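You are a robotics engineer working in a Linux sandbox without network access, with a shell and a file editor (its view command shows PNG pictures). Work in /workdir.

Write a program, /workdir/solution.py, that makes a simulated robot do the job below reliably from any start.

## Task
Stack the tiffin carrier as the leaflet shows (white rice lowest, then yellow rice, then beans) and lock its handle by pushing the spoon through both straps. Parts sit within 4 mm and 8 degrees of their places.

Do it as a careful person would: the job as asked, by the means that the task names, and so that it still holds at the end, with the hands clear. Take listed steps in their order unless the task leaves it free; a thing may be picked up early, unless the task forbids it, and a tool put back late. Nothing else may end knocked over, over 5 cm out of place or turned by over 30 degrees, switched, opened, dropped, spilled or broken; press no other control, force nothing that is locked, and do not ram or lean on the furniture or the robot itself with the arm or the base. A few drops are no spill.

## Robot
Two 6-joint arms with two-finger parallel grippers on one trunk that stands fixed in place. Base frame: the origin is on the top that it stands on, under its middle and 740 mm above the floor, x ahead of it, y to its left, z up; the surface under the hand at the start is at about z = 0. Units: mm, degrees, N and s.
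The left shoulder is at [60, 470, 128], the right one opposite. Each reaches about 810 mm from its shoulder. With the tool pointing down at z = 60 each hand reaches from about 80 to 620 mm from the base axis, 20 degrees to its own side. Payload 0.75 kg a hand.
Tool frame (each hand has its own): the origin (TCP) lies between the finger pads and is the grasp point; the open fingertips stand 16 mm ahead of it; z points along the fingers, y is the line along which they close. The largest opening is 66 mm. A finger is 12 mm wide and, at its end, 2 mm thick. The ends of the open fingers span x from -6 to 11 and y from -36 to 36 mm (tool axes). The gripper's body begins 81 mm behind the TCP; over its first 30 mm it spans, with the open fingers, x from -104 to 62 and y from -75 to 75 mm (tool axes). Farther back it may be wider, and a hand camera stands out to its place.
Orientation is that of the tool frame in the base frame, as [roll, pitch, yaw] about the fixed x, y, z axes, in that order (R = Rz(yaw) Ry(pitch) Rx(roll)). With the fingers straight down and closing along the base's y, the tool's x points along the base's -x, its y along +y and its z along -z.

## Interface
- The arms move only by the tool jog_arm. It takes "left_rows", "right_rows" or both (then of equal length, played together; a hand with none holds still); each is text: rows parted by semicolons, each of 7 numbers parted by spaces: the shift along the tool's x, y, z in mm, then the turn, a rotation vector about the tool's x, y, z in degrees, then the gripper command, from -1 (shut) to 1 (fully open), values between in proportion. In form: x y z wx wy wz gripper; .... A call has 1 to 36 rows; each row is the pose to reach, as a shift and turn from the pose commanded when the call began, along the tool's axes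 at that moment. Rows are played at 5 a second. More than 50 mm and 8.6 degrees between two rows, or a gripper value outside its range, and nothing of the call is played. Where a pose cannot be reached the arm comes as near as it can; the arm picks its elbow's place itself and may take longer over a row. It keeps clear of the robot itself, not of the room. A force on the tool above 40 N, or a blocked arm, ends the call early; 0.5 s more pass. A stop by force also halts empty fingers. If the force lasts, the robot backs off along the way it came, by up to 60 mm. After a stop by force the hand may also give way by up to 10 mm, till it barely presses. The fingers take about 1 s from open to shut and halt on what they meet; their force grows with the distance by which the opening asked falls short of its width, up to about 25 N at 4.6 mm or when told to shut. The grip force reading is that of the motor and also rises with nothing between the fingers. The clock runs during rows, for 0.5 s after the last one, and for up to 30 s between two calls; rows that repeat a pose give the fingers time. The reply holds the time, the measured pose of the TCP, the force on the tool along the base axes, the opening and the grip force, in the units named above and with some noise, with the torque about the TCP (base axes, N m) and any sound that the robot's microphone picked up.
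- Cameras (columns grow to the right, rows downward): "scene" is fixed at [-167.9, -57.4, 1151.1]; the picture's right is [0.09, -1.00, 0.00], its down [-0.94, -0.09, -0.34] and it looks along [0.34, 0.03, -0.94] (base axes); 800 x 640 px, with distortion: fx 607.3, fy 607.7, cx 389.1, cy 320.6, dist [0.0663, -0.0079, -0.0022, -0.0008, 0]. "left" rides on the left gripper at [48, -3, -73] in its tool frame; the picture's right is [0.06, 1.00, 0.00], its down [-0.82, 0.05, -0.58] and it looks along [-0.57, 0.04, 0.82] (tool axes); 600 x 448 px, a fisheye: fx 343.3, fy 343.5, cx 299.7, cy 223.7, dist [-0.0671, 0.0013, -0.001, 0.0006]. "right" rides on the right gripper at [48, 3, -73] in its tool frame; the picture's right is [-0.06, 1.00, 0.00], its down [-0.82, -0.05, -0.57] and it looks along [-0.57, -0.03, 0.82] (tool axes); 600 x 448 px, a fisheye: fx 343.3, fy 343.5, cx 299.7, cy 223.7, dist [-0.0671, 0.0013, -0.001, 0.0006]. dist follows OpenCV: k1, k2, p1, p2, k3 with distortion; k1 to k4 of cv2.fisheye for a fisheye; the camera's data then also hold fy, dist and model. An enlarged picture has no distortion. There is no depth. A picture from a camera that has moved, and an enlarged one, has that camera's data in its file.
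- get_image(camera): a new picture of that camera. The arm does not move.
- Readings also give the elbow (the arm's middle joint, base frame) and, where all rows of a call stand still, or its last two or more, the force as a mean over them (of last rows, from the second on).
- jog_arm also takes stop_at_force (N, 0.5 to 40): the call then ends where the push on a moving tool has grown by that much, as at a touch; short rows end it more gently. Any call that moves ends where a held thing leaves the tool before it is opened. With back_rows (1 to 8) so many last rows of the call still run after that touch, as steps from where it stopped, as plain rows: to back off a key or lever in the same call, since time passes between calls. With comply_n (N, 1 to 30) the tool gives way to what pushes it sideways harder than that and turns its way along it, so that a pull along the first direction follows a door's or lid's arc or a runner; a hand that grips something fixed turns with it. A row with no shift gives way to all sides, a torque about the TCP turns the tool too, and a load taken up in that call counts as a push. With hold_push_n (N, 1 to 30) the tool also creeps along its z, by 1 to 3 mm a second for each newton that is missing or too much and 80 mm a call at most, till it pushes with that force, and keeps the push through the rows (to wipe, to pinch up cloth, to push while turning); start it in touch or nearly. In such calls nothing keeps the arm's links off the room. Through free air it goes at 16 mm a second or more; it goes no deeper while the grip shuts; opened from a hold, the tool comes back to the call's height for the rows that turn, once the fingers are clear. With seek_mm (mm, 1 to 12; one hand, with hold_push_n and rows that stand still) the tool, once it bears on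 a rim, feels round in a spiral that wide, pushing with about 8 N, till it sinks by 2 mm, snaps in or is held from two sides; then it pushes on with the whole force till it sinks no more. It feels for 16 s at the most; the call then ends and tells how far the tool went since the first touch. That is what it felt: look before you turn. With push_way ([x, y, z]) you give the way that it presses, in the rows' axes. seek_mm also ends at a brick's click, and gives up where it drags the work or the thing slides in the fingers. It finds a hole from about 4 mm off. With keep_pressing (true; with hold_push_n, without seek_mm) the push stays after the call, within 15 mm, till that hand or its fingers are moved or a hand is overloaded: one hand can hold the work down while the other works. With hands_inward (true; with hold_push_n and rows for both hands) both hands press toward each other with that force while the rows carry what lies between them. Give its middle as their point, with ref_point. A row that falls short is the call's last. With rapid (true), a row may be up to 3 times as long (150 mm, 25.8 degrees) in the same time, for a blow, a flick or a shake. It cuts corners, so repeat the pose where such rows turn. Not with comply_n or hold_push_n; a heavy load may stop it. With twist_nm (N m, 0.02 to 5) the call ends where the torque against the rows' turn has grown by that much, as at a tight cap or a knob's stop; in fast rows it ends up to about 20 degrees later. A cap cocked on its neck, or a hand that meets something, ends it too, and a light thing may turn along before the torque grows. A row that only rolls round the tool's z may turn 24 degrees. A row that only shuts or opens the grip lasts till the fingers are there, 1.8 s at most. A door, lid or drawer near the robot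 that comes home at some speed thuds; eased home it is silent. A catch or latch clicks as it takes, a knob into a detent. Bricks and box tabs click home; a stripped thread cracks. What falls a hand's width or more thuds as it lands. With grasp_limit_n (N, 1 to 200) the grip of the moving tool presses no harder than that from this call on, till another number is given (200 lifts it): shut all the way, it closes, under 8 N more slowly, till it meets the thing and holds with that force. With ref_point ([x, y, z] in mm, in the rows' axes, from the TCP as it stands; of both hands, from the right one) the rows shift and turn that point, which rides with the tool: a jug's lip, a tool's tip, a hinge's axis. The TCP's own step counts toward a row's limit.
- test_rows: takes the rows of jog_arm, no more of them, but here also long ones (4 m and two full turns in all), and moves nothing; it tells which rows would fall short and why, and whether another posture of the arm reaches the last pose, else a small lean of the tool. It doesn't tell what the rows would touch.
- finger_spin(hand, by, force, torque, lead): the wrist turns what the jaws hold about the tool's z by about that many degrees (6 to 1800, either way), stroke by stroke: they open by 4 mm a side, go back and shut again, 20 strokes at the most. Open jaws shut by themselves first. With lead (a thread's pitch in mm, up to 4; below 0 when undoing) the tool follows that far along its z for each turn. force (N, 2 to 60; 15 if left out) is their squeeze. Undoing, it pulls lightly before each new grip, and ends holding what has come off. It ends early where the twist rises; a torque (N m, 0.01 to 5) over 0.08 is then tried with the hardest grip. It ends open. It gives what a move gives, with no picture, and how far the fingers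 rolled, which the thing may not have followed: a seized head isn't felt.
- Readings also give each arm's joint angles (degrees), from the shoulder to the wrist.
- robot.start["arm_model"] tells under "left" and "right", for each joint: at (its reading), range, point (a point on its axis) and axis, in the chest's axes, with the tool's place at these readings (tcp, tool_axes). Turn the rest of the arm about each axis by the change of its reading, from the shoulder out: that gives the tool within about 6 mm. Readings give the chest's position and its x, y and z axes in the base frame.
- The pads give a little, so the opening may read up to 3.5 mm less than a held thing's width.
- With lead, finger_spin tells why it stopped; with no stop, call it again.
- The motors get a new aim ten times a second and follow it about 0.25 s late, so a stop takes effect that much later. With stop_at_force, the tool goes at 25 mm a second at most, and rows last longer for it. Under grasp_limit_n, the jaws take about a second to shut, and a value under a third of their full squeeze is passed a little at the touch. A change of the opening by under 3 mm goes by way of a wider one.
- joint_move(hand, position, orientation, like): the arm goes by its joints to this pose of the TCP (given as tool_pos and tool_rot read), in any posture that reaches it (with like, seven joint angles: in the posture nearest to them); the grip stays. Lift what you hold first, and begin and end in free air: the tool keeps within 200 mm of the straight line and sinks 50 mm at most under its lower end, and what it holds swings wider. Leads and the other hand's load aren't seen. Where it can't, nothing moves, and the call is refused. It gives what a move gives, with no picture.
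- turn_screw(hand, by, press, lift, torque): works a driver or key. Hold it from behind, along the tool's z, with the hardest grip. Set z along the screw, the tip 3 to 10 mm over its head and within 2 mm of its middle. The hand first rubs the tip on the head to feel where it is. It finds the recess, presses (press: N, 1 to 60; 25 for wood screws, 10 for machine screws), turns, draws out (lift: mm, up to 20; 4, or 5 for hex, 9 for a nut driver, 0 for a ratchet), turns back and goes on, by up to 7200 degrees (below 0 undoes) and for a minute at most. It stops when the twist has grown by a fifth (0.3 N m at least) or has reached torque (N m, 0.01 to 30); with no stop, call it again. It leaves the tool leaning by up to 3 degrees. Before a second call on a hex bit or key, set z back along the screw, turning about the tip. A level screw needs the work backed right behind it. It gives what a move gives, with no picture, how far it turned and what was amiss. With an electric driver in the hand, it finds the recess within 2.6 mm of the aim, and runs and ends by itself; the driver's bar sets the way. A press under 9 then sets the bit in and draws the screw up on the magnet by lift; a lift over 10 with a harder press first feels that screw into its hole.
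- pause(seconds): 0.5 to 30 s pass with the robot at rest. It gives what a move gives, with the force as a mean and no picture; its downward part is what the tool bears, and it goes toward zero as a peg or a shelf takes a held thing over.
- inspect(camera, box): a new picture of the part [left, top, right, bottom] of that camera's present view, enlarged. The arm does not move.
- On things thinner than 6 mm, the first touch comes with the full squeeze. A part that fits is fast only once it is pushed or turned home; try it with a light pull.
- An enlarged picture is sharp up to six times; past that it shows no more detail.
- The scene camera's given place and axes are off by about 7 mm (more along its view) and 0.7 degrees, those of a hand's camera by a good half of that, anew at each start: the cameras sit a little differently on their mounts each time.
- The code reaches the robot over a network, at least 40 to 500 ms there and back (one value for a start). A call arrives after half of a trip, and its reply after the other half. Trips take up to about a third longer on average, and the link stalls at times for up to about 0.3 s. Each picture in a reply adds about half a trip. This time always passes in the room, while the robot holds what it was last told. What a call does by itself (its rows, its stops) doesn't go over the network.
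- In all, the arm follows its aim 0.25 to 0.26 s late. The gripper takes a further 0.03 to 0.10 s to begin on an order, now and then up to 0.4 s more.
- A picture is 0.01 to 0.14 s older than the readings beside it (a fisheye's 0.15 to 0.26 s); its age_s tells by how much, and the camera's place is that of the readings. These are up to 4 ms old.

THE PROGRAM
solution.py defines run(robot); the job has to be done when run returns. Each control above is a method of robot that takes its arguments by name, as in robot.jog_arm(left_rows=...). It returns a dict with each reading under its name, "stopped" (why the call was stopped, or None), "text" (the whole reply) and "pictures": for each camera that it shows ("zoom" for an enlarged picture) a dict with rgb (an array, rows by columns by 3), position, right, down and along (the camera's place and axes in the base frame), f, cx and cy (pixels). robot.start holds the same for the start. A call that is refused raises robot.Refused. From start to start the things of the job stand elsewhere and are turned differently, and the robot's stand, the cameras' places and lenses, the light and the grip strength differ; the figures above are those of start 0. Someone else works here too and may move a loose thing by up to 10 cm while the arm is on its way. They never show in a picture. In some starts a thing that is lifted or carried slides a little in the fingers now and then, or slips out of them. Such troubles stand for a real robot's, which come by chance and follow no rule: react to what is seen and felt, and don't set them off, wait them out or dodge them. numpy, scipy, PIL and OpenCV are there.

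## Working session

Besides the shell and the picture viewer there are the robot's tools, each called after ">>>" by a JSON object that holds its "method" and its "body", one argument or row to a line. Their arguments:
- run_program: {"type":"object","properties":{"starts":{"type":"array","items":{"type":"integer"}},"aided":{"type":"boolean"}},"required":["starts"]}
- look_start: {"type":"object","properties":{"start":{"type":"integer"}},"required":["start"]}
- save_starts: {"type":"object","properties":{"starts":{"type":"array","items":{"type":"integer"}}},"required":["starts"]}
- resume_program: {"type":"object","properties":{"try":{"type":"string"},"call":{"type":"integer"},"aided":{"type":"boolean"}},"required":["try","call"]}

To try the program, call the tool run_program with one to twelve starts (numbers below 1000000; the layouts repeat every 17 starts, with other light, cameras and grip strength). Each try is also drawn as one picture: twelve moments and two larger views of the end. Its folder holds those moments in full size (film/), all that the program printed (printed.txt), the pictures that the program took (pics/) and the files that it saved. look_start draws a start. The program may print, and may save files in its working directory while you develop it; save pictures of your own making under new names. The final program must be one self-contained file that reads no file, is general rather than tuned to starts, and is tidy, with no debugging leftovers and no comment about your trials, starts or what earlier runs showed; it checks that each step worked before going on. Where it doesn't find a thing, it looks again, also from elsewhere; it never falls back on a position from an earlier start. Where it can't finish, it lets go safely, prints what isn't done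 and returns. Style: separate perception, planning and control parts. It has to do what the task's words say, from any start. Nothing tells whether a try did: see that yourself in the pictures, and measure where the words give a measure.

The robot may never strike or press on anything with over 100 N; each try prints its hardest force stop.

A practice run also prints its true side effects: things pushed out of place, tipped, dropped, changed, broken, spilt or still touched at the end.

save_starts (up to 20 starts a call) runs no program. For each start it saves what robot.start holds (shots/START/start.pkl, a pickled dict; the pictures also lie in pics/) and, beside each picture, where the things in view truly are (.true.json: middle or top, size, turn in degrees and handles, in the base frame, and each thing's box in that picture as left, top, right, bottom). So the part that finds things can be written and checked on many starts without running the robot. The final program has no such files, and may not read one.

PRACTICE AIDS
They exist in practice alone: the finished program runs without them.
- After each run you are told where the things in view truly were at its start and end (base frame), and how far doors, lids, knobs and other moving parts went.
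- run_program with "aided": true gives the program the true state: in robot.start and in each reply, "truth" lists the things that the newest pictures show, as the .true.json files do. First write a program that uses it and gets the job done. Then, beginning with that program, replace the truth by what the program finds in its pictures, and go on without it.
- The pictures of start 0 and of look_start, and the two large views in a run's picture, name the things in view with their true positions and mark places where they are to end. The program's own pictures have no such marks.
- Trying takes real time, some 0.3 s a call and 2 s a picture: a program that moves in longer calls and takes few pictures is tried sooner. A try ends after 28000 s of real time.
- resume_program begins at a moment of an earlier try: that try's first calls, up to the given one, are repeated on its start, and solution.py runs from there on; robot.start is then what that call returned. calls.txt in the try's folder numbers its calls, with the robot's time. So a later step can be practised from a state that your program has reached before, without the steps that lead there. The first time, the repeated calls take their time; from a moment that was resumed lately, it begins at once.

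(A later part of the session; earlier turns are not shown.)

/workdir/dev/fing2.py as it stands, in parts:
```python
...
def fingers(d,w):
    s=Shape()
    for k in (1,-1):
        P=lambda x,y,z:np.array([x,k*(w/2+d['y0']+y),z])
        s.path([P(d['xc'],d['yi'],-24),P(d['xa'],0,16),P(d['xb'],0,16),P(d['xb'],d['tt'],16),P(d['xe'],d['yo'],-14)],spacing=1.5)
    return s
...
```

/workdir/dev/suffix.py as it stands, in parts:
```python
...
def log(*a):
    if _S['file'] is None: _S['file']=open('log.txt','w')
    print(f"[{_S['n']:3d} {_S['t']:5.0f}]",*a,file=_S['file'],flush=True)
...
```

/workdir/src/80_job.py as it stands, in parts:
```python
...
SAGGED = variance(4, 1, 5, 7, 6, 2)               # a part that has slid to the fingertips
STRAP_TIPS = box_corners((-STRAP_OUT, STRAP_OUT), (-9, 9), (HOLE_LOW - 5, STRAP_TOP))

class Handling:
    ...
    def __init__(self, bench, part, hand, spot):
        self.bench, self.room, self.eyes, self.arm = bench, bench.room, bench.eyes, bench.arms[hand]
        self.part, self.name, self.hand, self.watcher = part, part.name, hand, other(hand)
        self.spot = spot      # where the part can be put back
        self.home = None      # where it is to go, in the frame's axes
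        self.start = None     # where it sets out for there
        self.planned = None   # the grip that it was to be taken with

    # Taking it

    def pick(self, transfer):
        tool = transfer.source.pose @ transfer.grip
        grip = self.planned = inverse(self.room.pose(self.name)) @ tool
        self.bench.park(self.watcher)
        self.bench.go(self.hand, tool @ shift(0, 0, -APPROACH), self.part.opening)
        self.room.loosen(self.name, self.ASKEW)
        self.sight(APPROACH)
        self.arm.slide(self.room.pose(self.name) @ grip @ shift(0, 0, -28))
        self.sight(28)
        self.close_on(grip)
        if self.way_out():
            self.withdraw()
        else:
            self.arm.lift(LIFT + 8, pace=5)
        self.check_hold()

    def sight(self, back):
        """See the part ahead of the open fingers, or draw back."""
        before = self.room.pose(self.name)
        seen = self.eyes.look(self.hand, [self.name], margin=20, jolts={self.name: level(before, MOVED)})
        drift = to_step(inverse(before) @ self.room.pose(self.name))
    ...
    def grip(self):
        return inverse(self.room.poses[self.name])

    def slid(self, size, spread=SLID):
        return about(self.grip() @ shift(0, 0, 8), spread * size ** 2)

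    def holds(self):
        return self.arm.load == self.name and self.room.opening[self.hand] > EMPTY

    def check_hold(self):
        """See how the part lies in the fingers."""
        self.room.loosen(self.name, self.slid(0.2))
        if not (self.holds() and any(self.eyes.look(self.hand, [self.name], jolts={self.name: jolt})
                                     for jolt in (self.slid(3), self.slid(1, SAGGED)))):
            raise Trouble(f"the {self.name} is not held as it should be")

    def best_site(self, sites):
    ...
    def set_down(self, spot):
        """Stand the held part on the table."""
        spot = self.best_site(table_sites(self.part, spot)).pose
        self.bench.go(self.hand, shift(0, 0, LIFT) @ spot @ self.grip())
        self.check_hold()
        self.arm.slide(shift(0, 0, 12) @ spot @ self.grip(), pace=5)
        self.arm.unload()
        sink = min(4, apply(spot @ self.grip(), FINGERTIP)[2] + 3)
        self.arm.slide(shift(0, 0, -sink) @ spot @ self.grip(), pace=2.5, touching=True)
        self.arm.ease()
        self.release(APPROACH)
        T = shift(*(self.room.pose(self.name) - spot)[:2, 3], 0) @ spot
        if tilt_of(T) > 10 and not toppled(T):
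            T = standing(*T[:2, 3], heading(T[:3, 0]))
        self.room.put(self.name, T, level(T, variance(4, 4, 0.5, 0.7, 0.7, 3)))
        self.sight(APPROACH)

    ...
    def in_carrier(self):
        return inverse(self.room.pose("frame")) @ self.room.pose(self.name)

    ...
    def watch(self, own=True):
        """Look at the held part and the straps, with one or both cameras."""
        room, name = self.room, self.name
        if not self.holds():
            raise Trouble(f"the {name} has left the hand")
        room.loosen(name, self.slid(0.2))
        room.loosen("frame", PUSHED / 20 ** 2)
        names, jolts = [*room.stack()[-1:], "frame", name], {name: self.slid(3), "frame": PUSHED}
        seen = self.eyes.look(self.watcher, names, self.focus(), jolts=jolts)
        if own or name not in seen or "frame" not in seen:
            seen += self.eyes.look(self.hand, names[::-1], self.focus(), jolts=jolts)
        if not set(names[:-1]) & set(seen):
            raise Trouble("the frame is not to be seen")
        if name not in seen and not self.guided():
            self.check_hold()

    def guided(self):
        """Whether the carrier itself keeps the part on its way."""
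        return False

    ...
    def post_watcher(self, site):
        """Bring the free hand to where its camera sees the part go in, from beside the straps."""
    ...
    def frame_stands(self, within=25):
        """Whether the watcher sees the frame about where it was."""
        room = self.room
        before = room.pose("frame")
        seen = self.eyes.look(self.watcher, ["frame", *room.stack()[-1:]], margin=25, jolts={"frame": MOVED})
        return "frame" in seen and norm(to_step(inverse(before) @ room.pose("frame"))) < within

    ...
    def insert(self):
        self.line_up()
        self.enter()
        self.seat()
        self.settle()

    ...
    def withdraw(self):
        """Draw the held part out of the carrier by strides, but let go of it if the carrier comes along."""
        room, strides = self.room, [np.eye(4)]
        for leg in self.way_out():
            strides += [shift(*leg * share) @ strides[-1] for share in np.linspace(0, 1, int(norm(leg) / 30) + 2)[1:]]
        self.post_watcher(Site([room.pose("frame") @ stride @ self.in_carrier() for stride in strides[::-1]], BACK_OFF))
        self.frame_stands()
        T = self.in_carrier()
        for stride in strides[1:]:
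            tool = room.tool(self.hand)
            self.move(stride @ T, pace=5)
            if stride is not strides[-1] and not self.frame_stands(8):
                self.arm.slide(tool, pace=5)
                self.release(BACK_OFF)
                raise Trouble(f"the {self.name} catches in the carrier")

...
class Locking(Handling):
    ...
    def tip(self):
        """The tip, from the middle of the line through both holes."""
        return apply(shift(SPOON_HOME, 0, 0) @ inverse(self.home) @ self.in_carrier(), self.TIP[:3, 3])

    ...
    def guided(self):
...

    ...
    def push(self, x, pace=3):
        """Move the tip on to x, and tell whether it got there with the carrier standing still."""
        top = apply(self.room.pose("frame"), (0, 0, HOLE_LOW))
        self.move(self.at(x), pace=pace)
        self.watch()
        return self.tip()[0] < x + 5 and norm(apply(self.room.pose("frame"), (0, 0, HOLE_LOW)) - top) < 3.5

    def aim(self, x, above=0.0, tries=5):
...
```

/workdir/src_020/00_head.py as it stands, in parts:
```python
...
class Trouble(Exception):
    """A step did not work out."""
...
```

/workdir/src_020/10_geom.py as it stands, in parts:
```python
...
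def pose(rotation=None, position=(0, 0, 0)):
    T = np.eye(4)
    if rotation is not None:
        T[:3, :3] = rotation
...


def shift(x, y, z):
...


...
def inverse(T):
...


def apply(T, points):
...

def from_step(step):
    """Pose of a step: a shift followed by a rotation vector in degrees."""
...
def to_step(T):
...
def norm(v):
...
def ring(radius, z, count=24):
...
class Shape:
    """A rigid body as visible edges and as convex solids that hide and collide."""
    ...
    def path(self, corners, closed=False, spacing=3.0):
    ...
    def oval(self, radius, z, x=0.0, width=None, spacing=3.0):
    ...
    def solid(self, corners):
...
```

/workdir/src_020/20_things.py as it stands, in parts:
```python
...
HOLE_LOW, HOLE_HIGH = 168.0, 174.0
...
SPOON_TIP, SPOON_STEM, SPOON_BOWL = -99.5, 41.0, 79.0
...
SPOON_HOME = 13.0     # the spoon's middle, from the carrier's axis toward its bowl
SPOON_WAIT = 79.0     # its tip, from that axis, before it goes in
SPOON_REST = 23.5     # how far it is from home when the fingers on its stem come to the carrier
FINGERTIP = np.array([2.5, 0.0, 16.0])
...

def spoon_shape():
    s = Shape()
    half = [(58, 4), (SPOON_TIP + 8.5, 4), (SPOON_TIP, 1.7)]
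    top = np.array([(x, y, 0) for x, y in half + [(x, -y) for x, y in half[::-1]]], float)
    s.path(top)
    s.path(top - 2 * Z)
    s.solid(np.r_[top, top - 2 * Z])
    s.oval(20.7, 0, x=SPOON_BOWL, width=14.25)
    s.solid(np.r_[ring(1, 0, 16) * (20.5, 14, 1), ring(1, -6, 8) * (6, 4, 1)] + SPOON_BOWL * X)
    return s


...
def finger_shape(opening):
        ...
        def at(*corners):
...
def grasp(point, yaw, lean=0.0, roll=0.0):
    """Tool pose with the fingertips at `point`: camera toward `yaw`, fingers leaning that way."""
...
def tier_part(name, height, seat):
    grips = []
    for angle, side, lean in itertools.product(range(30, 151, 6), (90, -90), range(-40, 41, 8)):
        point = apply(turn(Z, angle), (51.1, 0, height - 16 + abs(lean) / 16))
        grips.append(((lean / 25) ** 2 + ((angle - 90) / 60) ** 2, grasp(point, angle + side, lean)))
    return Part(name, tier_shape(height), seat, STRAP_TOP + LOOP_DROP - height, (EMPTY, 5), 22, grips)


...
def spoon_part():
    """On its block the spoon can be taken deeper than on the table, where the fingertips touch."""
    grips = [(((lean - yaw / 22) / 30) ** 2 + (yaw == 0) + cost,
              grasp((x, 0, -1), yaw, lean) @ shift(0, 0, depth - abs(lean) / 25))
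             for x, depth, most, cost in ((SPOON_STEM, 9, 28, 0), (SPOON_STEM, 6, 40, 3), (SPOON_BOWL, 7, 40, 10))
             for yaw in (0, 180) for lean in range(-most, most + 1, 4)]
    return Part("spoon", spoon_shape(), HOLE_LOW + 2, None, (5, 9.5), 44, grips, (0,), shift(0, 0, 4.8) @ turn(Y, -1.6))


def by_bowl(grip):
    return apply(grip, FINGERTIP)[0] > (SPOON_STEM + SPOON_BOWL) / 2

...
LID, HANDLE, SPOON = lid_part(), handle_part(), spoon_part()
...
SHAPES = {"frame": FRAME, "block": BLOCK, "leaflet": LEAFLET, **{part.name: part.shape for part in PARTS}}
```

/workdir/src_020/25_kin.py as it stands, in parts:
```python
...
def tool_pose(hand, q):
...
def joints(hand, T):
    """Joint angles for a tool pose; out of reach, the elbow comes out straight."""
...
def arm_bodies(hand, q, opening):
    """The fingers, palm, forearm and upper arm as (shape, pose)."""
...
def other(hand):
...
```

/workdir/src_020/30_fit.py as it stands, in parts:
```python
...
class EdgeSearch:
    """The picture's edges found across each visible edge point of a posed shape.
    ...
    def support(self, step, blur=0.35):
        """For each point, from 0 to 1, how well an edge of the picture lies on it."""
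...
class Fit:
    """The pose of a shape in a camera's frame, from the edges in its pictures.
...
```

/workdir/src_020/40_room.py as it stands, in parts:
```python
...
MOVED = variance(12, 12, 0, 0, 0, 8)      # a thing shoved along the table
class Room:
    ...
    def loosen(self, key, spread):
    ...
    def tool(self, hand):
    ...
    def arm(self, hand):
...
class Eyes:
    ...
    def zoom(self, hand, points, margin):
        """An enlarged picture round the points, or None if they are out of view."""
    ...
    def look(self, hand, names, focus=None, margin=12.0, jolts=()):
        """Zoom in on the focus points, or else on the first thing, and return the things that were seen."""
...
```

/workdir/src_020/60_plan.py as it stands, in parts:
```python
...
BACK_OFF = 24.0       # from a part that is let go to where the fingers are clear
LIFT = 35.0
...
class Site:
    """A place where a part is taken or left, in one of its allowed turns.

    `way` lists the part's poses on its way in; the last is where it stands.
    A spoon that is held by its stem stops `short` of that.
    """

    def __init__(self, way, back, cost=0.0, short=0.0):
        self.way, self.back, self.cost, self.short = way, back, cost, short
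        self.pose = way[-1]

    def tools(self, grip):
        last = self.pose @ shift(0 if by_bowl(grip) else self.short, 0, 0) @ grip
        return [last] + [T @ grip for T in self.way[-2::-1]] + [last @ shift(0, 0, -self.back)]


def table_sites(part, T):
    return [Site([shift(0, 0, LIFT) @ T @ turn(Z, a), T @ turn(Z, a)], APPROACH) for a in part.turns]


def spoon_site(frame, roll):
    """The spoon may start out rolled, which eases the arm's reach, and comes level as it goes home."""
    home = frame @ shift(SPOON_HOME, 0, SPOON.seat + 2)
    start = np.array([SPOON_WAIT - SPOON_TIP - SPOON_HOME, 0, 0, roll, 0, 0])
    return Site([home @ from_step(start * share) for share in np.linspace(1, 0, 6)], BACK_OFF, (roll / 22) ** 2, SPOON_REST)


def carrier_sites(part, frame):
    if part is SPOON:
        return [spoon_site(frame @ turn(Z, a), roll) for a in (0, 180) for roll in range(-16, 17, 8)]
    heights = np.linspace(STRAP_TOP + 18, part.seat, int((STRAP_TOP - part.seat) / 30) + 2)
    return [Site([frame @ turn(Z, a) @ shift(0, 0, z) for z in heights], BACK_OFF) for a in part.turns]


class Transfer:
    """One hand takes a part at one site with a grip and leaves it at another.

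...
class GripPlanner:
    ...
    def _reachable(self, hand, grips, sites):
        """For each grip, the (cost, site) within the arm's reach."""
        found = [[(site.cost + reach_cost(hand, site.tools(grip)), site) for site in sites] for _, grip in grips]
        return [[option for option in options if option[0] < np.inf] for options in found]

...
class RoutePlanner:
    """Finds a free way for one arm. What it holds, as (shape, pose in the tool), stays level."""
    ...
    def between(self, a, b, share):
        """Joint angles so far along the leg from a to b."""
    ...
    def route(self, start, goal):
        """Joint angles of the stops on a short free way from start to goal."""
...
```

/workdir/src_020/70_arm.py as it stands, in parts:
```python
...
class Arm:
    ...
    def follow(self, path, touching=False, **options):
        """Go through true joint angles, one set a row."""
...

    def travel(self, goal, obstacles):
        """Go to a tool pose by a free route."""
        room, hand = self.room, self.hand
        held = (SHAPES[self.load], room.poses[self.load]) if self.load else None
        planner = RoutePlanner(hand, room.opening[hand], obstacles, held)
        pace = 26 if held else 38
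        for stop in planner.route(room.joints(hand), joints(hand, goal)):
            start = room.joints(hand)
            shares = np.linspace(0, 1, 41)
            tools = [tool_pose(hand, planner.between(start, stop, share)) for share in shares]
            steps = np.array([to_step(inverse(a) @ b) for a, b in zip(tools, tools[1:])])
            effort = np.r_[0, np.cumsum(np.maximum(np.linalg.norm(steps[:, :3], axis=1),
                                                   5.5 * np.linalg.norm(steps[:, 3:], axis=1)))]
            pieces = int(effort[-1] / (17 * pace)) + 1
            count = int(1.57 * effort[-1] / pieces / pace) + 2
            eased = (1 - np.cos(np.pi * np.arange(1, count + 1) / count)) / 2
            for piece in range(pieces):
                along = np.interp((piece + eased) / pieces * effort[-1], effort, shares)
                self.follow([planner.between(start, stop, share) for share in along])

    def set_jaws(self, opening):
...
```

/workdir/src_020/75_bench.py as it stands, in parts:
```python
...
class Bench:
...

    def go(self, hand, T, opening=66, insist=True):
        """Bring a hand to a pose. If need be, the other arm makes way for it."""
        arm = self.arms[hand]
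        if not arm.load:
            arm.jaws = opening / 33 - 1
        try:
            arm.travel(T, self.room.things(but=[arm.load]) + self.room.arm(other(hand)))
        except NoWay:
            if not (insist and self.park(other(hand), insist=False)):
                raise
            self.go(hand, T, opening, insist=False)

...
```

View /tmp/m.png

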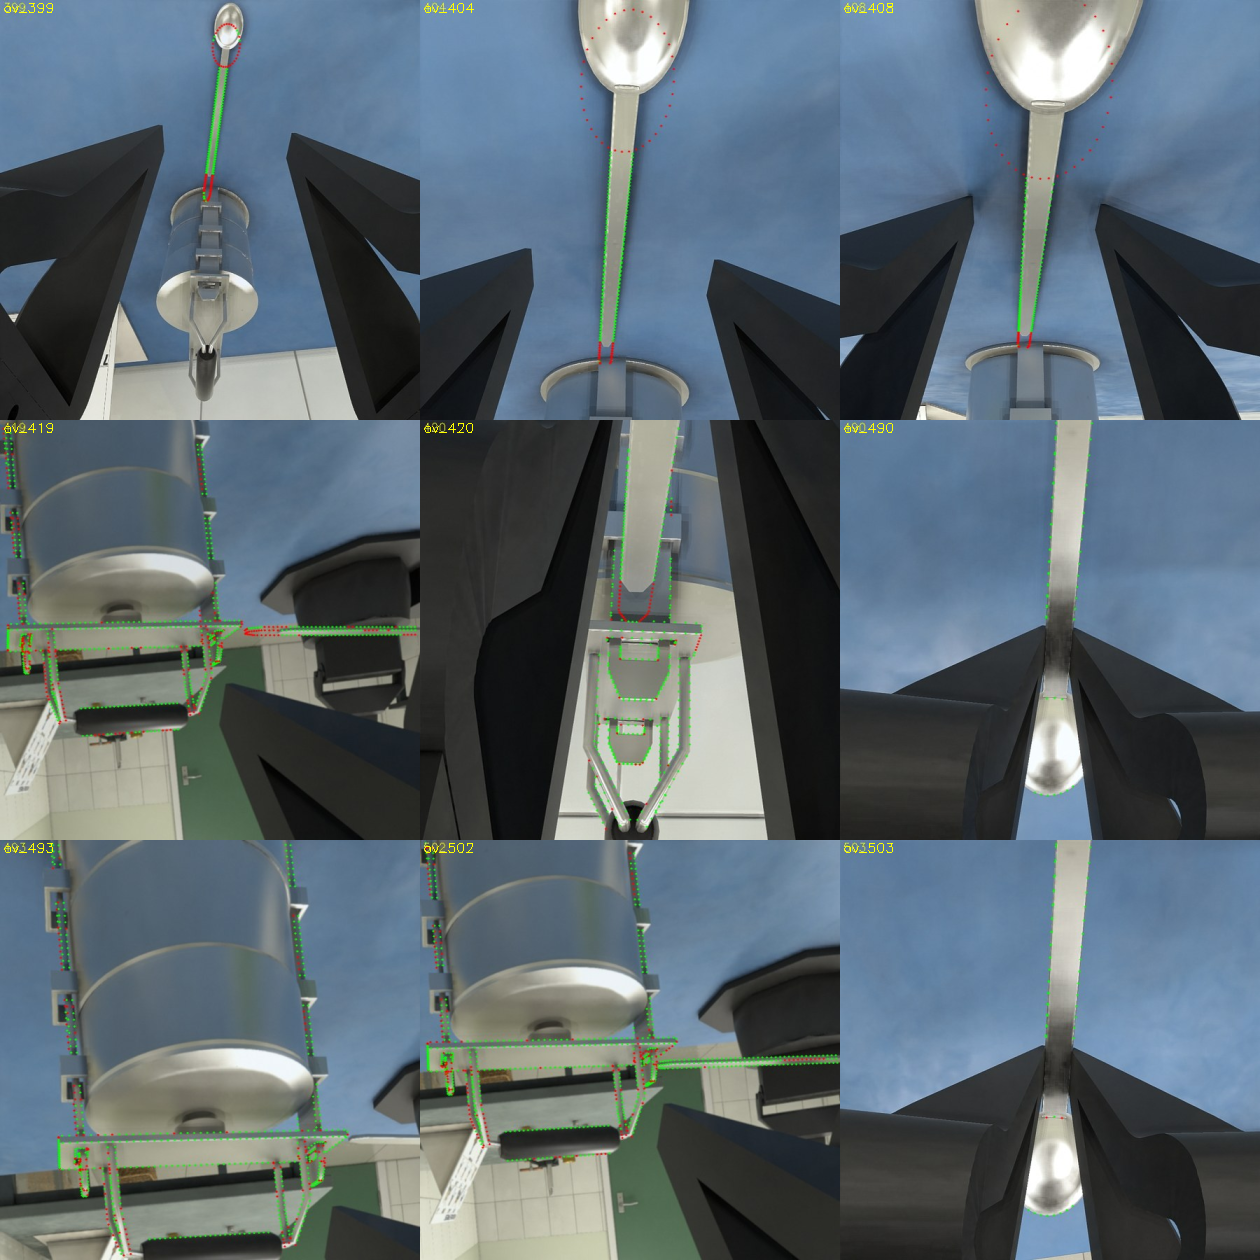

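```bash
cd /workdir && python3 - <<'E'
import sys; sys.path.insert(0,'/tmp'); from ed import sub
# travel that stops short
sub('70_arm.py','''    def travel(self, goal, obstacles):
        """Go to a tool pose by a free route."""
        room, hand = self.room, self.hand
        held = (SHAPES[self.load], room.poses[self.load]) if self.load else None
        planner = RoutePlanner(hand, room.opening[hand], obstacles, held)
        pace = 26 if held else 38
        for stop in planner.route(room.joints(hand), joints(hand, goal)):
            start = room.joints(hand)
            shares = np.linspace(0, 1, 41)
            tools = [tool_pose(hand, planner.between(start, stop, share)) for share in shares]
            steps = np.array([to_step(inverse(a) @ b) for a, b in zip(tools, tools[1:])])
            effort = np.r_[0, np.cumsum(np.maximum(np.linalg.norm(steps[:, :3], axis=1),
                                                   5.5 * np.linalg.norm(steps[:, 3:], axis=1)))]
            pieces = int(effort[-1] / (17 * pace)) + 1
            count = int(1.57 * effort[-1] / pieces / pace) + 2
            eased = (1 - np.cos(np.pi * np.arange(1, count + 1) / count)) / 2
            for piece in range(pieces):
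                along = np.interp((piece + eased) / pieces * effort[-1], effort, shares)
                self.follow([planner.between(start, stop, share) for share in along])
''','''    def travel(self, goal, obstacles, short=0.0):
        """Go toward a tool pose by a free route, till what is held is within `short` of its end, as seen from above."""
        room, hand = self.room, self.hand
        load = room.poses[self.load] if self.load else np.eye(4)
        planner = RoutePlanner(hand, room.opening[hand], obstacles, self.load and (SHAPES[self.load], load))
        for stop in planner.route(room.joints(hand), joints(hand, goal)):
            leg = functools.partial(planner.between, room.joints(hand), stop)
            shares = list(itertools.takewhile(
                lambda share: norm(((tool_pose(hand, leg(share)) - goal) @ load)[:2, 3]) >= short, np.linspace(0, 1, 41)))
            if len(shares) > 1:
                self._glide(leg, shares, pace=26 if self.load else 38)
            if len(shares) < 41:
                break

    def _glide(self, leg, shares, pace):
        """Go along a leg, which gives the joint angles for each share of it, with soft starts and stops."""
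        tools = [tool_pose(self.hand, leg(share)) for share in shares]
        steps = np.array([to_step(inverse(a) @ b) for a, b in zip(tools, tools[1:])])
        effort = np.r_[0, np.cumsum(np.maximum(np.linalg.norm(steps[:, :3], axis=1),
                                               5.5 * np.linalg.norm(steps[:, 3:], axis=1)))]
        pieces = int(effort[-1] / (17 * pace)) + 1
        count = int(1.57 * effort[-1] / pieces / pace) + 2
        eased = (1 - np.cos(np.pi * np.arange(1, count + 1) / count)) / 2
        for piece in range(pieces):
            self.follow([leg(share) for share in np.interp((piece + eased) / pieces * effort[-1], effort, shares)])
''')
sub('75_bench.py','''    def go(self, hand, T, opening=66, insist=True):
        """Bring a hand to a pose. If need be, the other arm makes way for it."""''','''    def go(self, hand, T, opening=66, short=0.0, insist=True):
        """Bring a hand to a pose, or `short` of it. If need be, the other arm makes way."""''')
sub('75_bench.py','self.room.arm(other(hand)))\n        except NoWay','self.room.arm(other(hand)), short)\n        except NoWay')
sub('75_bench.py','self.go(hand, T, opening, insist=False)','self.go(hand, T, opening, short, insist=False)')
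# hold checks
sub('80_job.py','''    def check_hold(self):
        """See how the part lies in the fingers."""
        self.room.loosen(self.name, self.slid(0.2))
        if not (self.holds() and any(self.eyes.look(self.hand, [self.name], jolts={self.name: jolt})
                                     for jolt in (self.slid(3), self.slid(1, SAGGED)))):
            raise Trouble(f"the {self.name} is not held as it should be")
''','''    def see_hold(self):
        """See how the part lies in the fingers."""
        self.room.loosen(self.name, self.slid(0.2))
        if not (self.holds() and any(self.eyes.look(self.hand, [self.name], jolts={self.name: jolt})
                                     for jolt in (self.slid(3), self.slid(1, SAGGED)))):
            raise Trouble(f"the {self.name} is not held as it should be")

    def check_hold(self):
        """Make sure that the part is still deep enough in the fingers to be carried on."""
        self.see_hold()
        if (apply(inverse(self.grip()) @ self.planned, FINGERTIP) - FINGERTIP)[2] > MOST_SLIDE:
            raise Trouble(f"the {self.name} has slid toward the fingertips")
''')
sub('80_job.py','''        self.bench.go(self.hand, shift(0, 0, LIFT) @ spot @ self.grip())
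        self.check_hold()''','''        self.bench.go(self.hand, shift(0, 0, LIFT) @ spot @ self.grip())
        self.see_hold()''')
sub('80_job.py','''        if name not in seen and not self.guided():
            self.check_hold()''','''        if name not in seen and not self.guided():
            self.see_hold()''')
sub('80_job.py','''STRAP_TIPS = box''','''MOST_SLIDE = 7.0                                  # a part that has slid farther is set down and taken anew
CHECKPOINT = 135.0                                # from where a part that is let fall still misses the carrier
STRAP_TIPS = box''')
sub('80_job.py','''                self.check_hold()
                post = self.room.tool(self.watcher)
                self.bench.go(self.hand, self.room.pose("frame") @ self.start @ self.grip())
''','''                self.check_hold()
                post = self.room.tool(self.watcher)
                for short in (CHECKPOINT, 0):
                    self.bench.go(self.hand, self.room.pose("frame") @ self.start @ self.grip(), short=short)
                    self.check_hold()
''')
sub('80_job.py','''        self.post_watcher(Site([room.pose("frame") @ stride @ self.in_carrier() for stride in strides[::-1]], BACK_OFF))
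        self.frame_stands()''','''        if self.home is None:
            self.post_watcher(Site([room.pose("frame") @ stride @ self.in_carrier() for stride in strides[::-1]], BACK_OFF))
        self.frame_stands()''')
# shove guard
sub('80_job.py','''        self.planned = None   # the grip that it was to be taken with
''','''        self.planned = None   # the grip that it was to be taken with
        self.shoved = 0.0     # how far it has pushed the carrier
''')
sub('80_job.py','''        return self.tip()[0] < x + 5 and norm(apply(self.room.pose("frame"), (0, 0, HOLE_LOW)) - top) < 3.5
''','''        shove = norm(apply(self.room.pose("frame"), (0, 0, HOLE_LOW)) - top)
        if shove < 3.5:
            return self.tip()[0] < x + 5
        self.shoved += shove
        if self.shoved > 20:
            raise Trouble("the spoon pushes the carrier along")
        return False
''')
# spoon sites
sub('60_plan.py','''    `way` lists the part's poses on its way in; the last is where it stands.
    A spoon that is held by its stem stops `short` of that.
    """

    def __init__(self, way, back, cost=0.0, short=0.0):
        self.way, self.back, self.cost, self.short = way, back, cost, short
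        self.pose = way[-1]

    def tools(self, grip):
        last = self.pose @ shift(0 if by_bowl(grip) else self.short, 0, 0) @ grip
        return [last] + [T @ grip for T in self.way[-2::-1]] + [last @ shift(0, 0, -self.back)]
''','''    `way` lists the part's poses on its way in; the last is where it stands.
    """

    def __init__(self, way, back):
        self.way, self.back, self.pose = way, back, way[-1]

    def cost(self, grip):
        return 0.0

    def last_tool(self, grip):
        return self.pose @ grip

    def tools(self, grip):
        last = self.last_tool(grip)
        return [last] + [T @ grip for T in self.way[-2::-1]] + [last @ shift(0, 0, -self.back)]


class SpoonSite(Site):
    """The spoon may start out rolled, which eases the arm's reach, and comes level as it goes home."""

    def __init__(self, frame, roll):
        home = frame @ shift(SPOON_HOME, 0, SPOON.seat + 2)
        start = np.array([SPOON_WAIT - SPOON_TIP - SPOON_HOME, 0, 0, roll, 0, 0])
        super().__init__([home @ from_step(start * share) for share in np.linspace(1, 0, 6)], BACK_OFF)
        self.roll = roll

    def cost(self, grip):
        """The hand's camera sees the tip and the holes only from the bowl's side of the fingers."""
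        return (self.roll / 22) ** 2 + 15 * (grip[0, 0] < 0)

    def last_tool(self, grip):
        return self.pose @ shift(0 if by_bowl(grip) else SPOON_REST, 0, 0) @ grip
''')
sub('60_plan.py','''def spoon_site(frame, roll):
    """The spoon may start out rolled, which eases the arm's reach, and comes level as it goes home."""
    home = frame @ shift(SPOON_HOME, 0, SPOON.seat + 2)
    start = np.array([SPOON_WAIT - SPOON_TIP - SPOON_HOME, 0, 0, roll, 0, 0])
    return Site([home @ from_step(start * share) for share in np.linspace(1, 0, 6)], BACK_OFF, (roll / 22) ** 2, SPOON_REST)


''','')
sub('60_plan.py','spoon_site(frame @','SpoonSite(frame @')
sub('60_plan.py','site.cost + reach_cost','site.cost(grip) + reach_cost')
sub('20_things.py','height - 16 + abs(lean) / 16','height - 17 + abs(lean) / 16')
E
cd dev; python3 - <<'E'
from lib import *
for yaw in (0,180):
    g=grasp((41,0,-1),yaw,0); print(yaw,g[0,0],apply(g,(48,0,-73)))
E
grep -h "== plan spoon" ../runs/01[6-9]*/log.txt ../runs/020*/log.txt | grep -c "last True"
```

```text
0 -1.0 [-4.5  0.  88. ]
180 1.0 [86.5 -0.  88. ]
87
```

```bash
cd /workdir && python3 - <<'E'
import sys; sys.path.insert(0,'/tmp'); from ed import sub
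sub('20_things.py','''    """On its block the spoon can be taken deeper than on the table, where the fingertips touch."""
    grips = [(((lean - yaw / 22) / 30) ** 2 + (yaw == 0) + cost,
              grasp((x, 0, -1), yaw, lean) @ shift(0, 0, depth - abs(lean) / 25))
             for x, depth, most, cost in ((SPOON_STEM, 9, 28, 0), (SPOON_STEM, 6, 40, 3), (SPOON_BOWL, 7, 40, 10))
             for yaw in (0, 180) for lean in range(-most, most + 1, 4)]
''','''    """On its block the spoon can be taken deeper than on the table, where the fingertips touch.

    The grips away from SPOON_STEM are for a spoon that lies where that place is hard to get at.
    """
    kinds = [(0, SPOON_STEM, 9, range(-28, 29, 4)), (3, SPOON_STEM, 6, range(-40, 41, 4)),
             (4, 5, 6, range(-32, 33, 16)), (5, -35, 6, range(-32, 33, 16)), (16, SPOON_BOWL, 7, range(-32, 33, 8))]
    grips = [(cost + ((lean - yaw / 22) / 30) ** 2 + (yaw == 0),
              grasp((x, 0, -1), yaw, lean) @ shift(0, 0, depth - abs(lean) / 25))
             for cost, x, depth, leans in kinds for yaw in (0, 180) for lean in leans]
''')
E
cat > dev/t_ends.py <<'E'
from lib import *
def shape2(stem,ends):
    s = Shape()
    half = [(58, 4), (SPOON_TIP + 8.5, 4), (SPOON_TIP, 1.7)]
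    top = np.array([(x, y, 0) for x, y in half + [(x, -y) for x, y in half[::-1]]], float)
    for face in (top, top-2*Z):
        s.path(face[:2],spacing=stem); s.path(face[-2:],spacing=stem)
        for _ in range(1 if ends>=3 else 2): s.path(face[1:-1])
    s.solid(np.r_[top, top - 2 * Z])
    s.oval(20.7, 0, x=SPOON_BOWL, width=14.25, spacing=ends)
    s.solid(np.r_[ring(1, 0, 16) * (20.5, 14, 1), ring(1, -6, 8) * (6, 4, 1)] + SPOON_BOWL * X)
    return s
S=[shape2(3,3),shape2(4,1.2),shape2(3,0.9)]
print([len(s.points) for s in S])
def picfor(d,f,cache={}):
    if d not in cache:
        cache[d]=[(p,json.load(open(p[:-4]+'.json'))) for p in sorted(glob.glob(d+'/pics/*zoom.png'))]
    return cache[d]
rows=[]
for d in sys.argv[1:]:
    fits,_=pickle.load(open(d+'/log.pkl','rb'))
    calls=[l for l in open(d+'/calls.txt')]
    pics=sorted(glob.glob(d+'/pics/*_zoom.png'))
    ns=[int(l.split()[0].strip(':.')) for l in calls if 'inspect' in l]
    print(d,len(pics),len(ns),calls[0][:60])
    m=dict(zip(ns,pics))
    for f in fits:
        if f['name']!='spoon' or f['q']<0.4 or f['n'] not in m: continue
        pic=load(m[f['n']]); back=inverse(f['cam']); h=f['hand']
        bl=[(SHAPES[n],back@T,0.6) for n,T in f['poses'].items() if n not in('spoon','leaflet','block')]
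        bl+=[(s,back@T,3.0) for s,T in arm_bodies(other(h),f['joints'][other(h)],f['opening'][other(h)])]
        bl.append((finger_shape(round(f['opening'][h])),back@tool_pose(h,f['joints'][h]),1.5))
        r=[]
        for s in S:
            e=EdgeSearch(pic,s,f['T'],bl,np.eye(6)*1e-2)
            r+=[e.support(np.zeros(6)).mean() if e.count else 0,e.count]
        rows.append((d[-2:],f['n'],f['holder'].get('spoon','-')==h,f['q'],*r))
pickle.dump(rows,open('/tmp/rows.pkl','wb'))
for d in sorted({r[0] for r in rows}):
    for own in (True,False):
        a=np.array([r[3:] for r in rows if r[0]==d and r[2]==own],float)
        if len(a): print(d,own,len(a),'med',np.median(a,0),'p5',np.percentile(a,5,axis=0))
E
cd dev; head -3 ../runs/020_start85/calls.txt | cut -c1-120; python3 t_ends.py ../runs/020_start{85,87,88,90,92,96}
```

```text
1 0.8 s joint_move
2 1.7 s joint_move
3 1.9 s inspect
[266, 299, 381]
../runs/020_start85 211 211 1 0.8 s joint_move

../runs/020_start87 187 187 1 0.8 s joint_move

../runs/020_start88 184 184 1 1.1 s joint_move

../runs/020_start90 206 206 1 0.8 s joint_move

../runs/020_start92 213 213 1 0.8 s joint_move

../runs/020_start96 188 188 1 0.9 s joint_move

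85 True 26 med [  0.81   0.81  74.     0.73  77.     0.75 100.  ] p5 [ 0.75  0.75 39.    0.68 30.    0.71 39.  ]
85 False 36 med [  0.69   0.69 131.     0.66 130.     0.67 158.  ] p5 [ 0.55  0.55 71.5   0.5  74.25  0.53 95.  ]
87 True 20 med [  0.84   0.84 132.5    0.82 115.5    0.82 146.  ] p5 [ 0.75  0.75 56.    0.68 41.9   0.71 56.  ]
87 False 25 med [  0.76   0.76 101.     0.75 117.     0.75 136.  ] p5 [ 0.66  0.65 48.    0.63 33.4   0.64 48.2 ]
88 True 21 med [  0.78   0.78 146.     0.72 128.     0.74 161.  ] p5 [  0.75   0.75 105.     0.68  78.     0.69 105.  ]
88 False 24 med [  0.69   0.69 127.     0.65 124.     0.66 151.  ] p5 [  0.55   0.55  88.3    0.53  84.2    0.53 102.4 ]
90 True 30 med [  0.83   0.83  72.     0.79  75.5    0.78 101.5 ] p5 [ 0.73  0.73 45.8   0.69 33.8   0.71 45.8 ]
90 False 39 med [  0.77   0.77 130.     0.74 134.     0.74 164.  ] p5 [  0.62   0.63  62.4    0.59  83.8    0.6  111.5 ]
92 True 31 med [  0.77   0.77 141.     0.73 122.     0.75 156.  ] p5 [ 0.71  0.71 79.    0.66 75.5   0.67 93.  ]
92 False 43 med [  0.68   0.68 130.     0.66 120.     0.67 146.  ] p5 [ 0.53  0.53 85.2   0.5  62.4   0.51 87.7 ]
96 True 21 med [  0.78   0.78 107.     0.75  98.     0.77 122.  ] p5 [ 0.72  0.72 78.    0.66 63.    0.68 82.  ]
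96 False 29 med [  0.63   0.63 131.     0.61 119.     0.61 149.  ] p5 [ 0.53  0.53 79.4   0.49 66.    0.5  87.2 ]
```

```bash
cd /workdir && python3 - <<'E'
import sys; sys.path.insert(0,'/tmp'); from ed import sub
sub('20_things.py','''def spoon_shape():
    s = Shape()''','''def spoon_shape():
    """Only the tip and the bowl tell how far along the spoon lies, so their edges weigh more."""
    s = Shape()''')
sub('20_things.py','''    s.path(top)
    s.path(top - 2 * Z)
''','''    for face in (top, top - 2 * Z):
        s.path(face[:2])
        s.path(face[1:-1], spacing=0.7)
        s.path(face[-2:])
''')
sub('20_things.py','x=SPOON_BOWL, width=14.25)','x=SPOON_BOWL, width=14.25, spacing=0.9)')
E
cat > dev/t_refit.py <<'E'
from lib import *
d=sys.argv[1]; want=list(map(int,sys.argv[2:]))
fits,_=pickle.load(open(d+'/log.pkl','rb'))
ns=[int(l.split()[0]) for l in open(d+'/calls.txt') if 'inspect' in l]
m=dict(zip(ns,sorted(glob.glob(d+'/pics/*_zoom.png'))))
for f in fits:
    if f['name']!='spoon' or f['n'] not in want: continue
    pic=load(m[f['n']]); back=inverse(f['cam']); h=f['hand']
    bl=[(SHAPES[n],back@T,0.6) for n,T in f['poses'].items() if n not in('spoon','leaflet','block')]
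    bl+=[(s,back@T,3.0) for s,T in arm_bodies(other(h),f['joints'][other(h)],f['opening'][other(h)])]
    bl.append((finger_shape(round(f['opening'][h])),back@tool_pose(h,f['joints'][h]),1.5))
    for sp in (f['spread'],f['spread']+MOVED):
        g=Fit([pic],SPOON.shape,f['guess'],sp,bl)
        print(f['n'],h,f"old q{f['q']:.2f} new q{g.quality:.2f} n{g.count}",to_step(inverse(f['guess'])@g.T))
E
cd dev; python3 t_refit.py ../runs/020_start91 401 404 406 408 412 419 420; (python3 t_plan.py 0 1 2 3 4 5 6 7 8 > /tmp/p1.txt 2>&1 & python3 t_plan.py 9 10 11 12 13 14 15 16 > /tmp/p2.txt 2>&1; wait); cat /tmp/p1.txt /tmp/p2.txt | sed -E 's/^([0-9]+ [0-9]+s).*(spo:.*)/\1 \2/'; grep -c NOROUTE /tmp/p1.txt /tmp/p2.txt
```

```text
401 left old q0.31 new q0.27 n153 [ 0.49  3.65  3.28  0.23 -3.44  3.69]
401 left old q0.31 new q0.66 n130 [-1.93 -4.29 -0.21 -0.2  -0.16  3.99]
404 left old q0.66 new q0.49 n333 [-0.03  1.04 -1.71 -0.65 -1.31 -0.1 ]
404 left old q0.66 new q0.49 n306 [-18.27   1.06  -2.74  -0.74  -1.83  -0.1 ]
406 left old q0.62 new q0.43 n284 [-0.14  0.34 -0.27 -0.15 -0.34 -0.1 ]
406 left old q0.62 new q0.44 n265 [-18.77   0.37  -0.61  -0.25  -0.46  -0.09]
408 left old q0.62 new q0.45 n272 [-0.25 -0.1  -0.44 -0.11 -0.24 -0.05]
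408 left old q0.62 new q0.43 n257 [-18.47  -0.08  -0.53  -0.17  -0.22  -0.06]
412 left old q0.57 new q0.38 n212 [-0.1  -0.19  0.02 -0.11  0.02 -0.54]
412 left old q0.57 new q0.42 n191 [-18.21  -0.03   0.09  -0.17  -0.21  -0.56]
419 right old q0.52 new q0.47 n170 [-0.38 -1.98 -1.84 -1.82 -1.49  0.14]
419 right old q0.52 new q0.49 n174 [-6.51 -1.61 -1.85 -1.68 -0.48 -2.14]
420 left old q0.63 new q0.56 n124 [-0.15  0.02  0.15  0.01  0.1  -0.01]
420 left old q0.63 new q0.56 n124 [-1.11  0.02  0.03  0.02  0.02 -0.  ]
0 30s spo:r c6.0 tilt8 m11/34[ 40. -10.] r2(1s)
1 20s spo:- RELAY r c7.1 tilt4 m18/41[ 40. -10.] then l c7.0 tilt4 m24/38[41. -7.] r2(0s)
2 23s spo:- RELAY r c7.2 tilt4 m18/38[ 42. -10.] then l c7.0 tilt4 m25/42[41. -7.] r4(3s)
3 32s spo:r c5.5 tilt8 m19/41[ 40. -10.] r2(0s)
4 24s spo:- RELAY r c7.0 tilt8 m25/35[ 40. -10.] then l c7.0 tilt4 m28/40[41. -7.] r2(1s)
5 43s spo:r c5.5 tilt8 m22/35[ 40. -10.] r1(0s)
6 30s spo:- RELAY r c7.4 tilt8 m16/33[ 42. -10.] then l c7.0 tilt4 m24/42[41. -7.] r2(1s)
7 25s spo:r c5.6 tilt8 m20/42[ 40. -10.] r1(0s)
8 39s spo:r c7.6 tilt20 m13/48[38. -9.] r2(0s)
9 35s spo:r c5.5 tilt8 m31/30[ 40. -10.] r2(2s)
10 30s spo:r c5.5 tilt8 m30/44[ 40. -10.] r1(0s)
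11 32s spo:- RELAY r c7.0 tilt8 m29/26[ 40. -10.] then l c7.0 tilt4 m31/39[41. -7.] r2(1s)
12 23s spo:r c5.6 tilt8 m29/21[ 40. -10.] r2(0s)
13 32s spo:r c23.6 tilt32 m9/41[38. -5.] RELAY r c8.8 tilt4 m16/23[ 42. -10.] then l c8.5 tilt16 m32/42[40. -6.] r2(1s)
14 37s spo:- RELAY r c8.5 tilt8 m17/30[ 42. -10.] then l c7.9 tilt4 m27/19[41. -7.] r4(4s)
15 33s spo:- RELAY r c7.5 tilt4 m13/36[ 42. -10.] then l c7.0 tilt4 m27/39[41. -7.] r2(0s)
16 29s spo:r c5.5 tilt8 m32/48[ 40. -10.] r1(0s)
/tmp/p1.txt:0
/tmp/p2.txt:0
```

```bash
cd /workdir && cat build.sh && ./build.sh && wc -l src/*.py solution.py && ls runs | tail -15
```

```text
#!/bin/sh
cd /workdir; cat src/*.py > solution.py; [ "$1" = final ] || cat dev/suffix.py >> solution.py; [ "$1" != faults ] || cat dev/faults.py >> solution.py; python3 -c "exec(open('solution.py').read())"; wc -l solution.py
2380 solution.py
    38 src/00_head.py
   192 src/10_geom.py
   218 src/20_things.py
    61 src/25_kin.py
   205 src/30_fit.py
   253 src/40_room.py
   208 src/50_find.py
   333 src/60_plan.py
   136 src/70_arm.py
    88 src/75_bench.py
   543 src/80_job.py
  2380 solution.py
  4655 total
019_start77
019_start78
019_start79
020_start85
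020_start86
020_start87
020_start88
020_start89
020_start90
020_start91
020_start92
020_start93
020_start94
020_start95
020_start96
```

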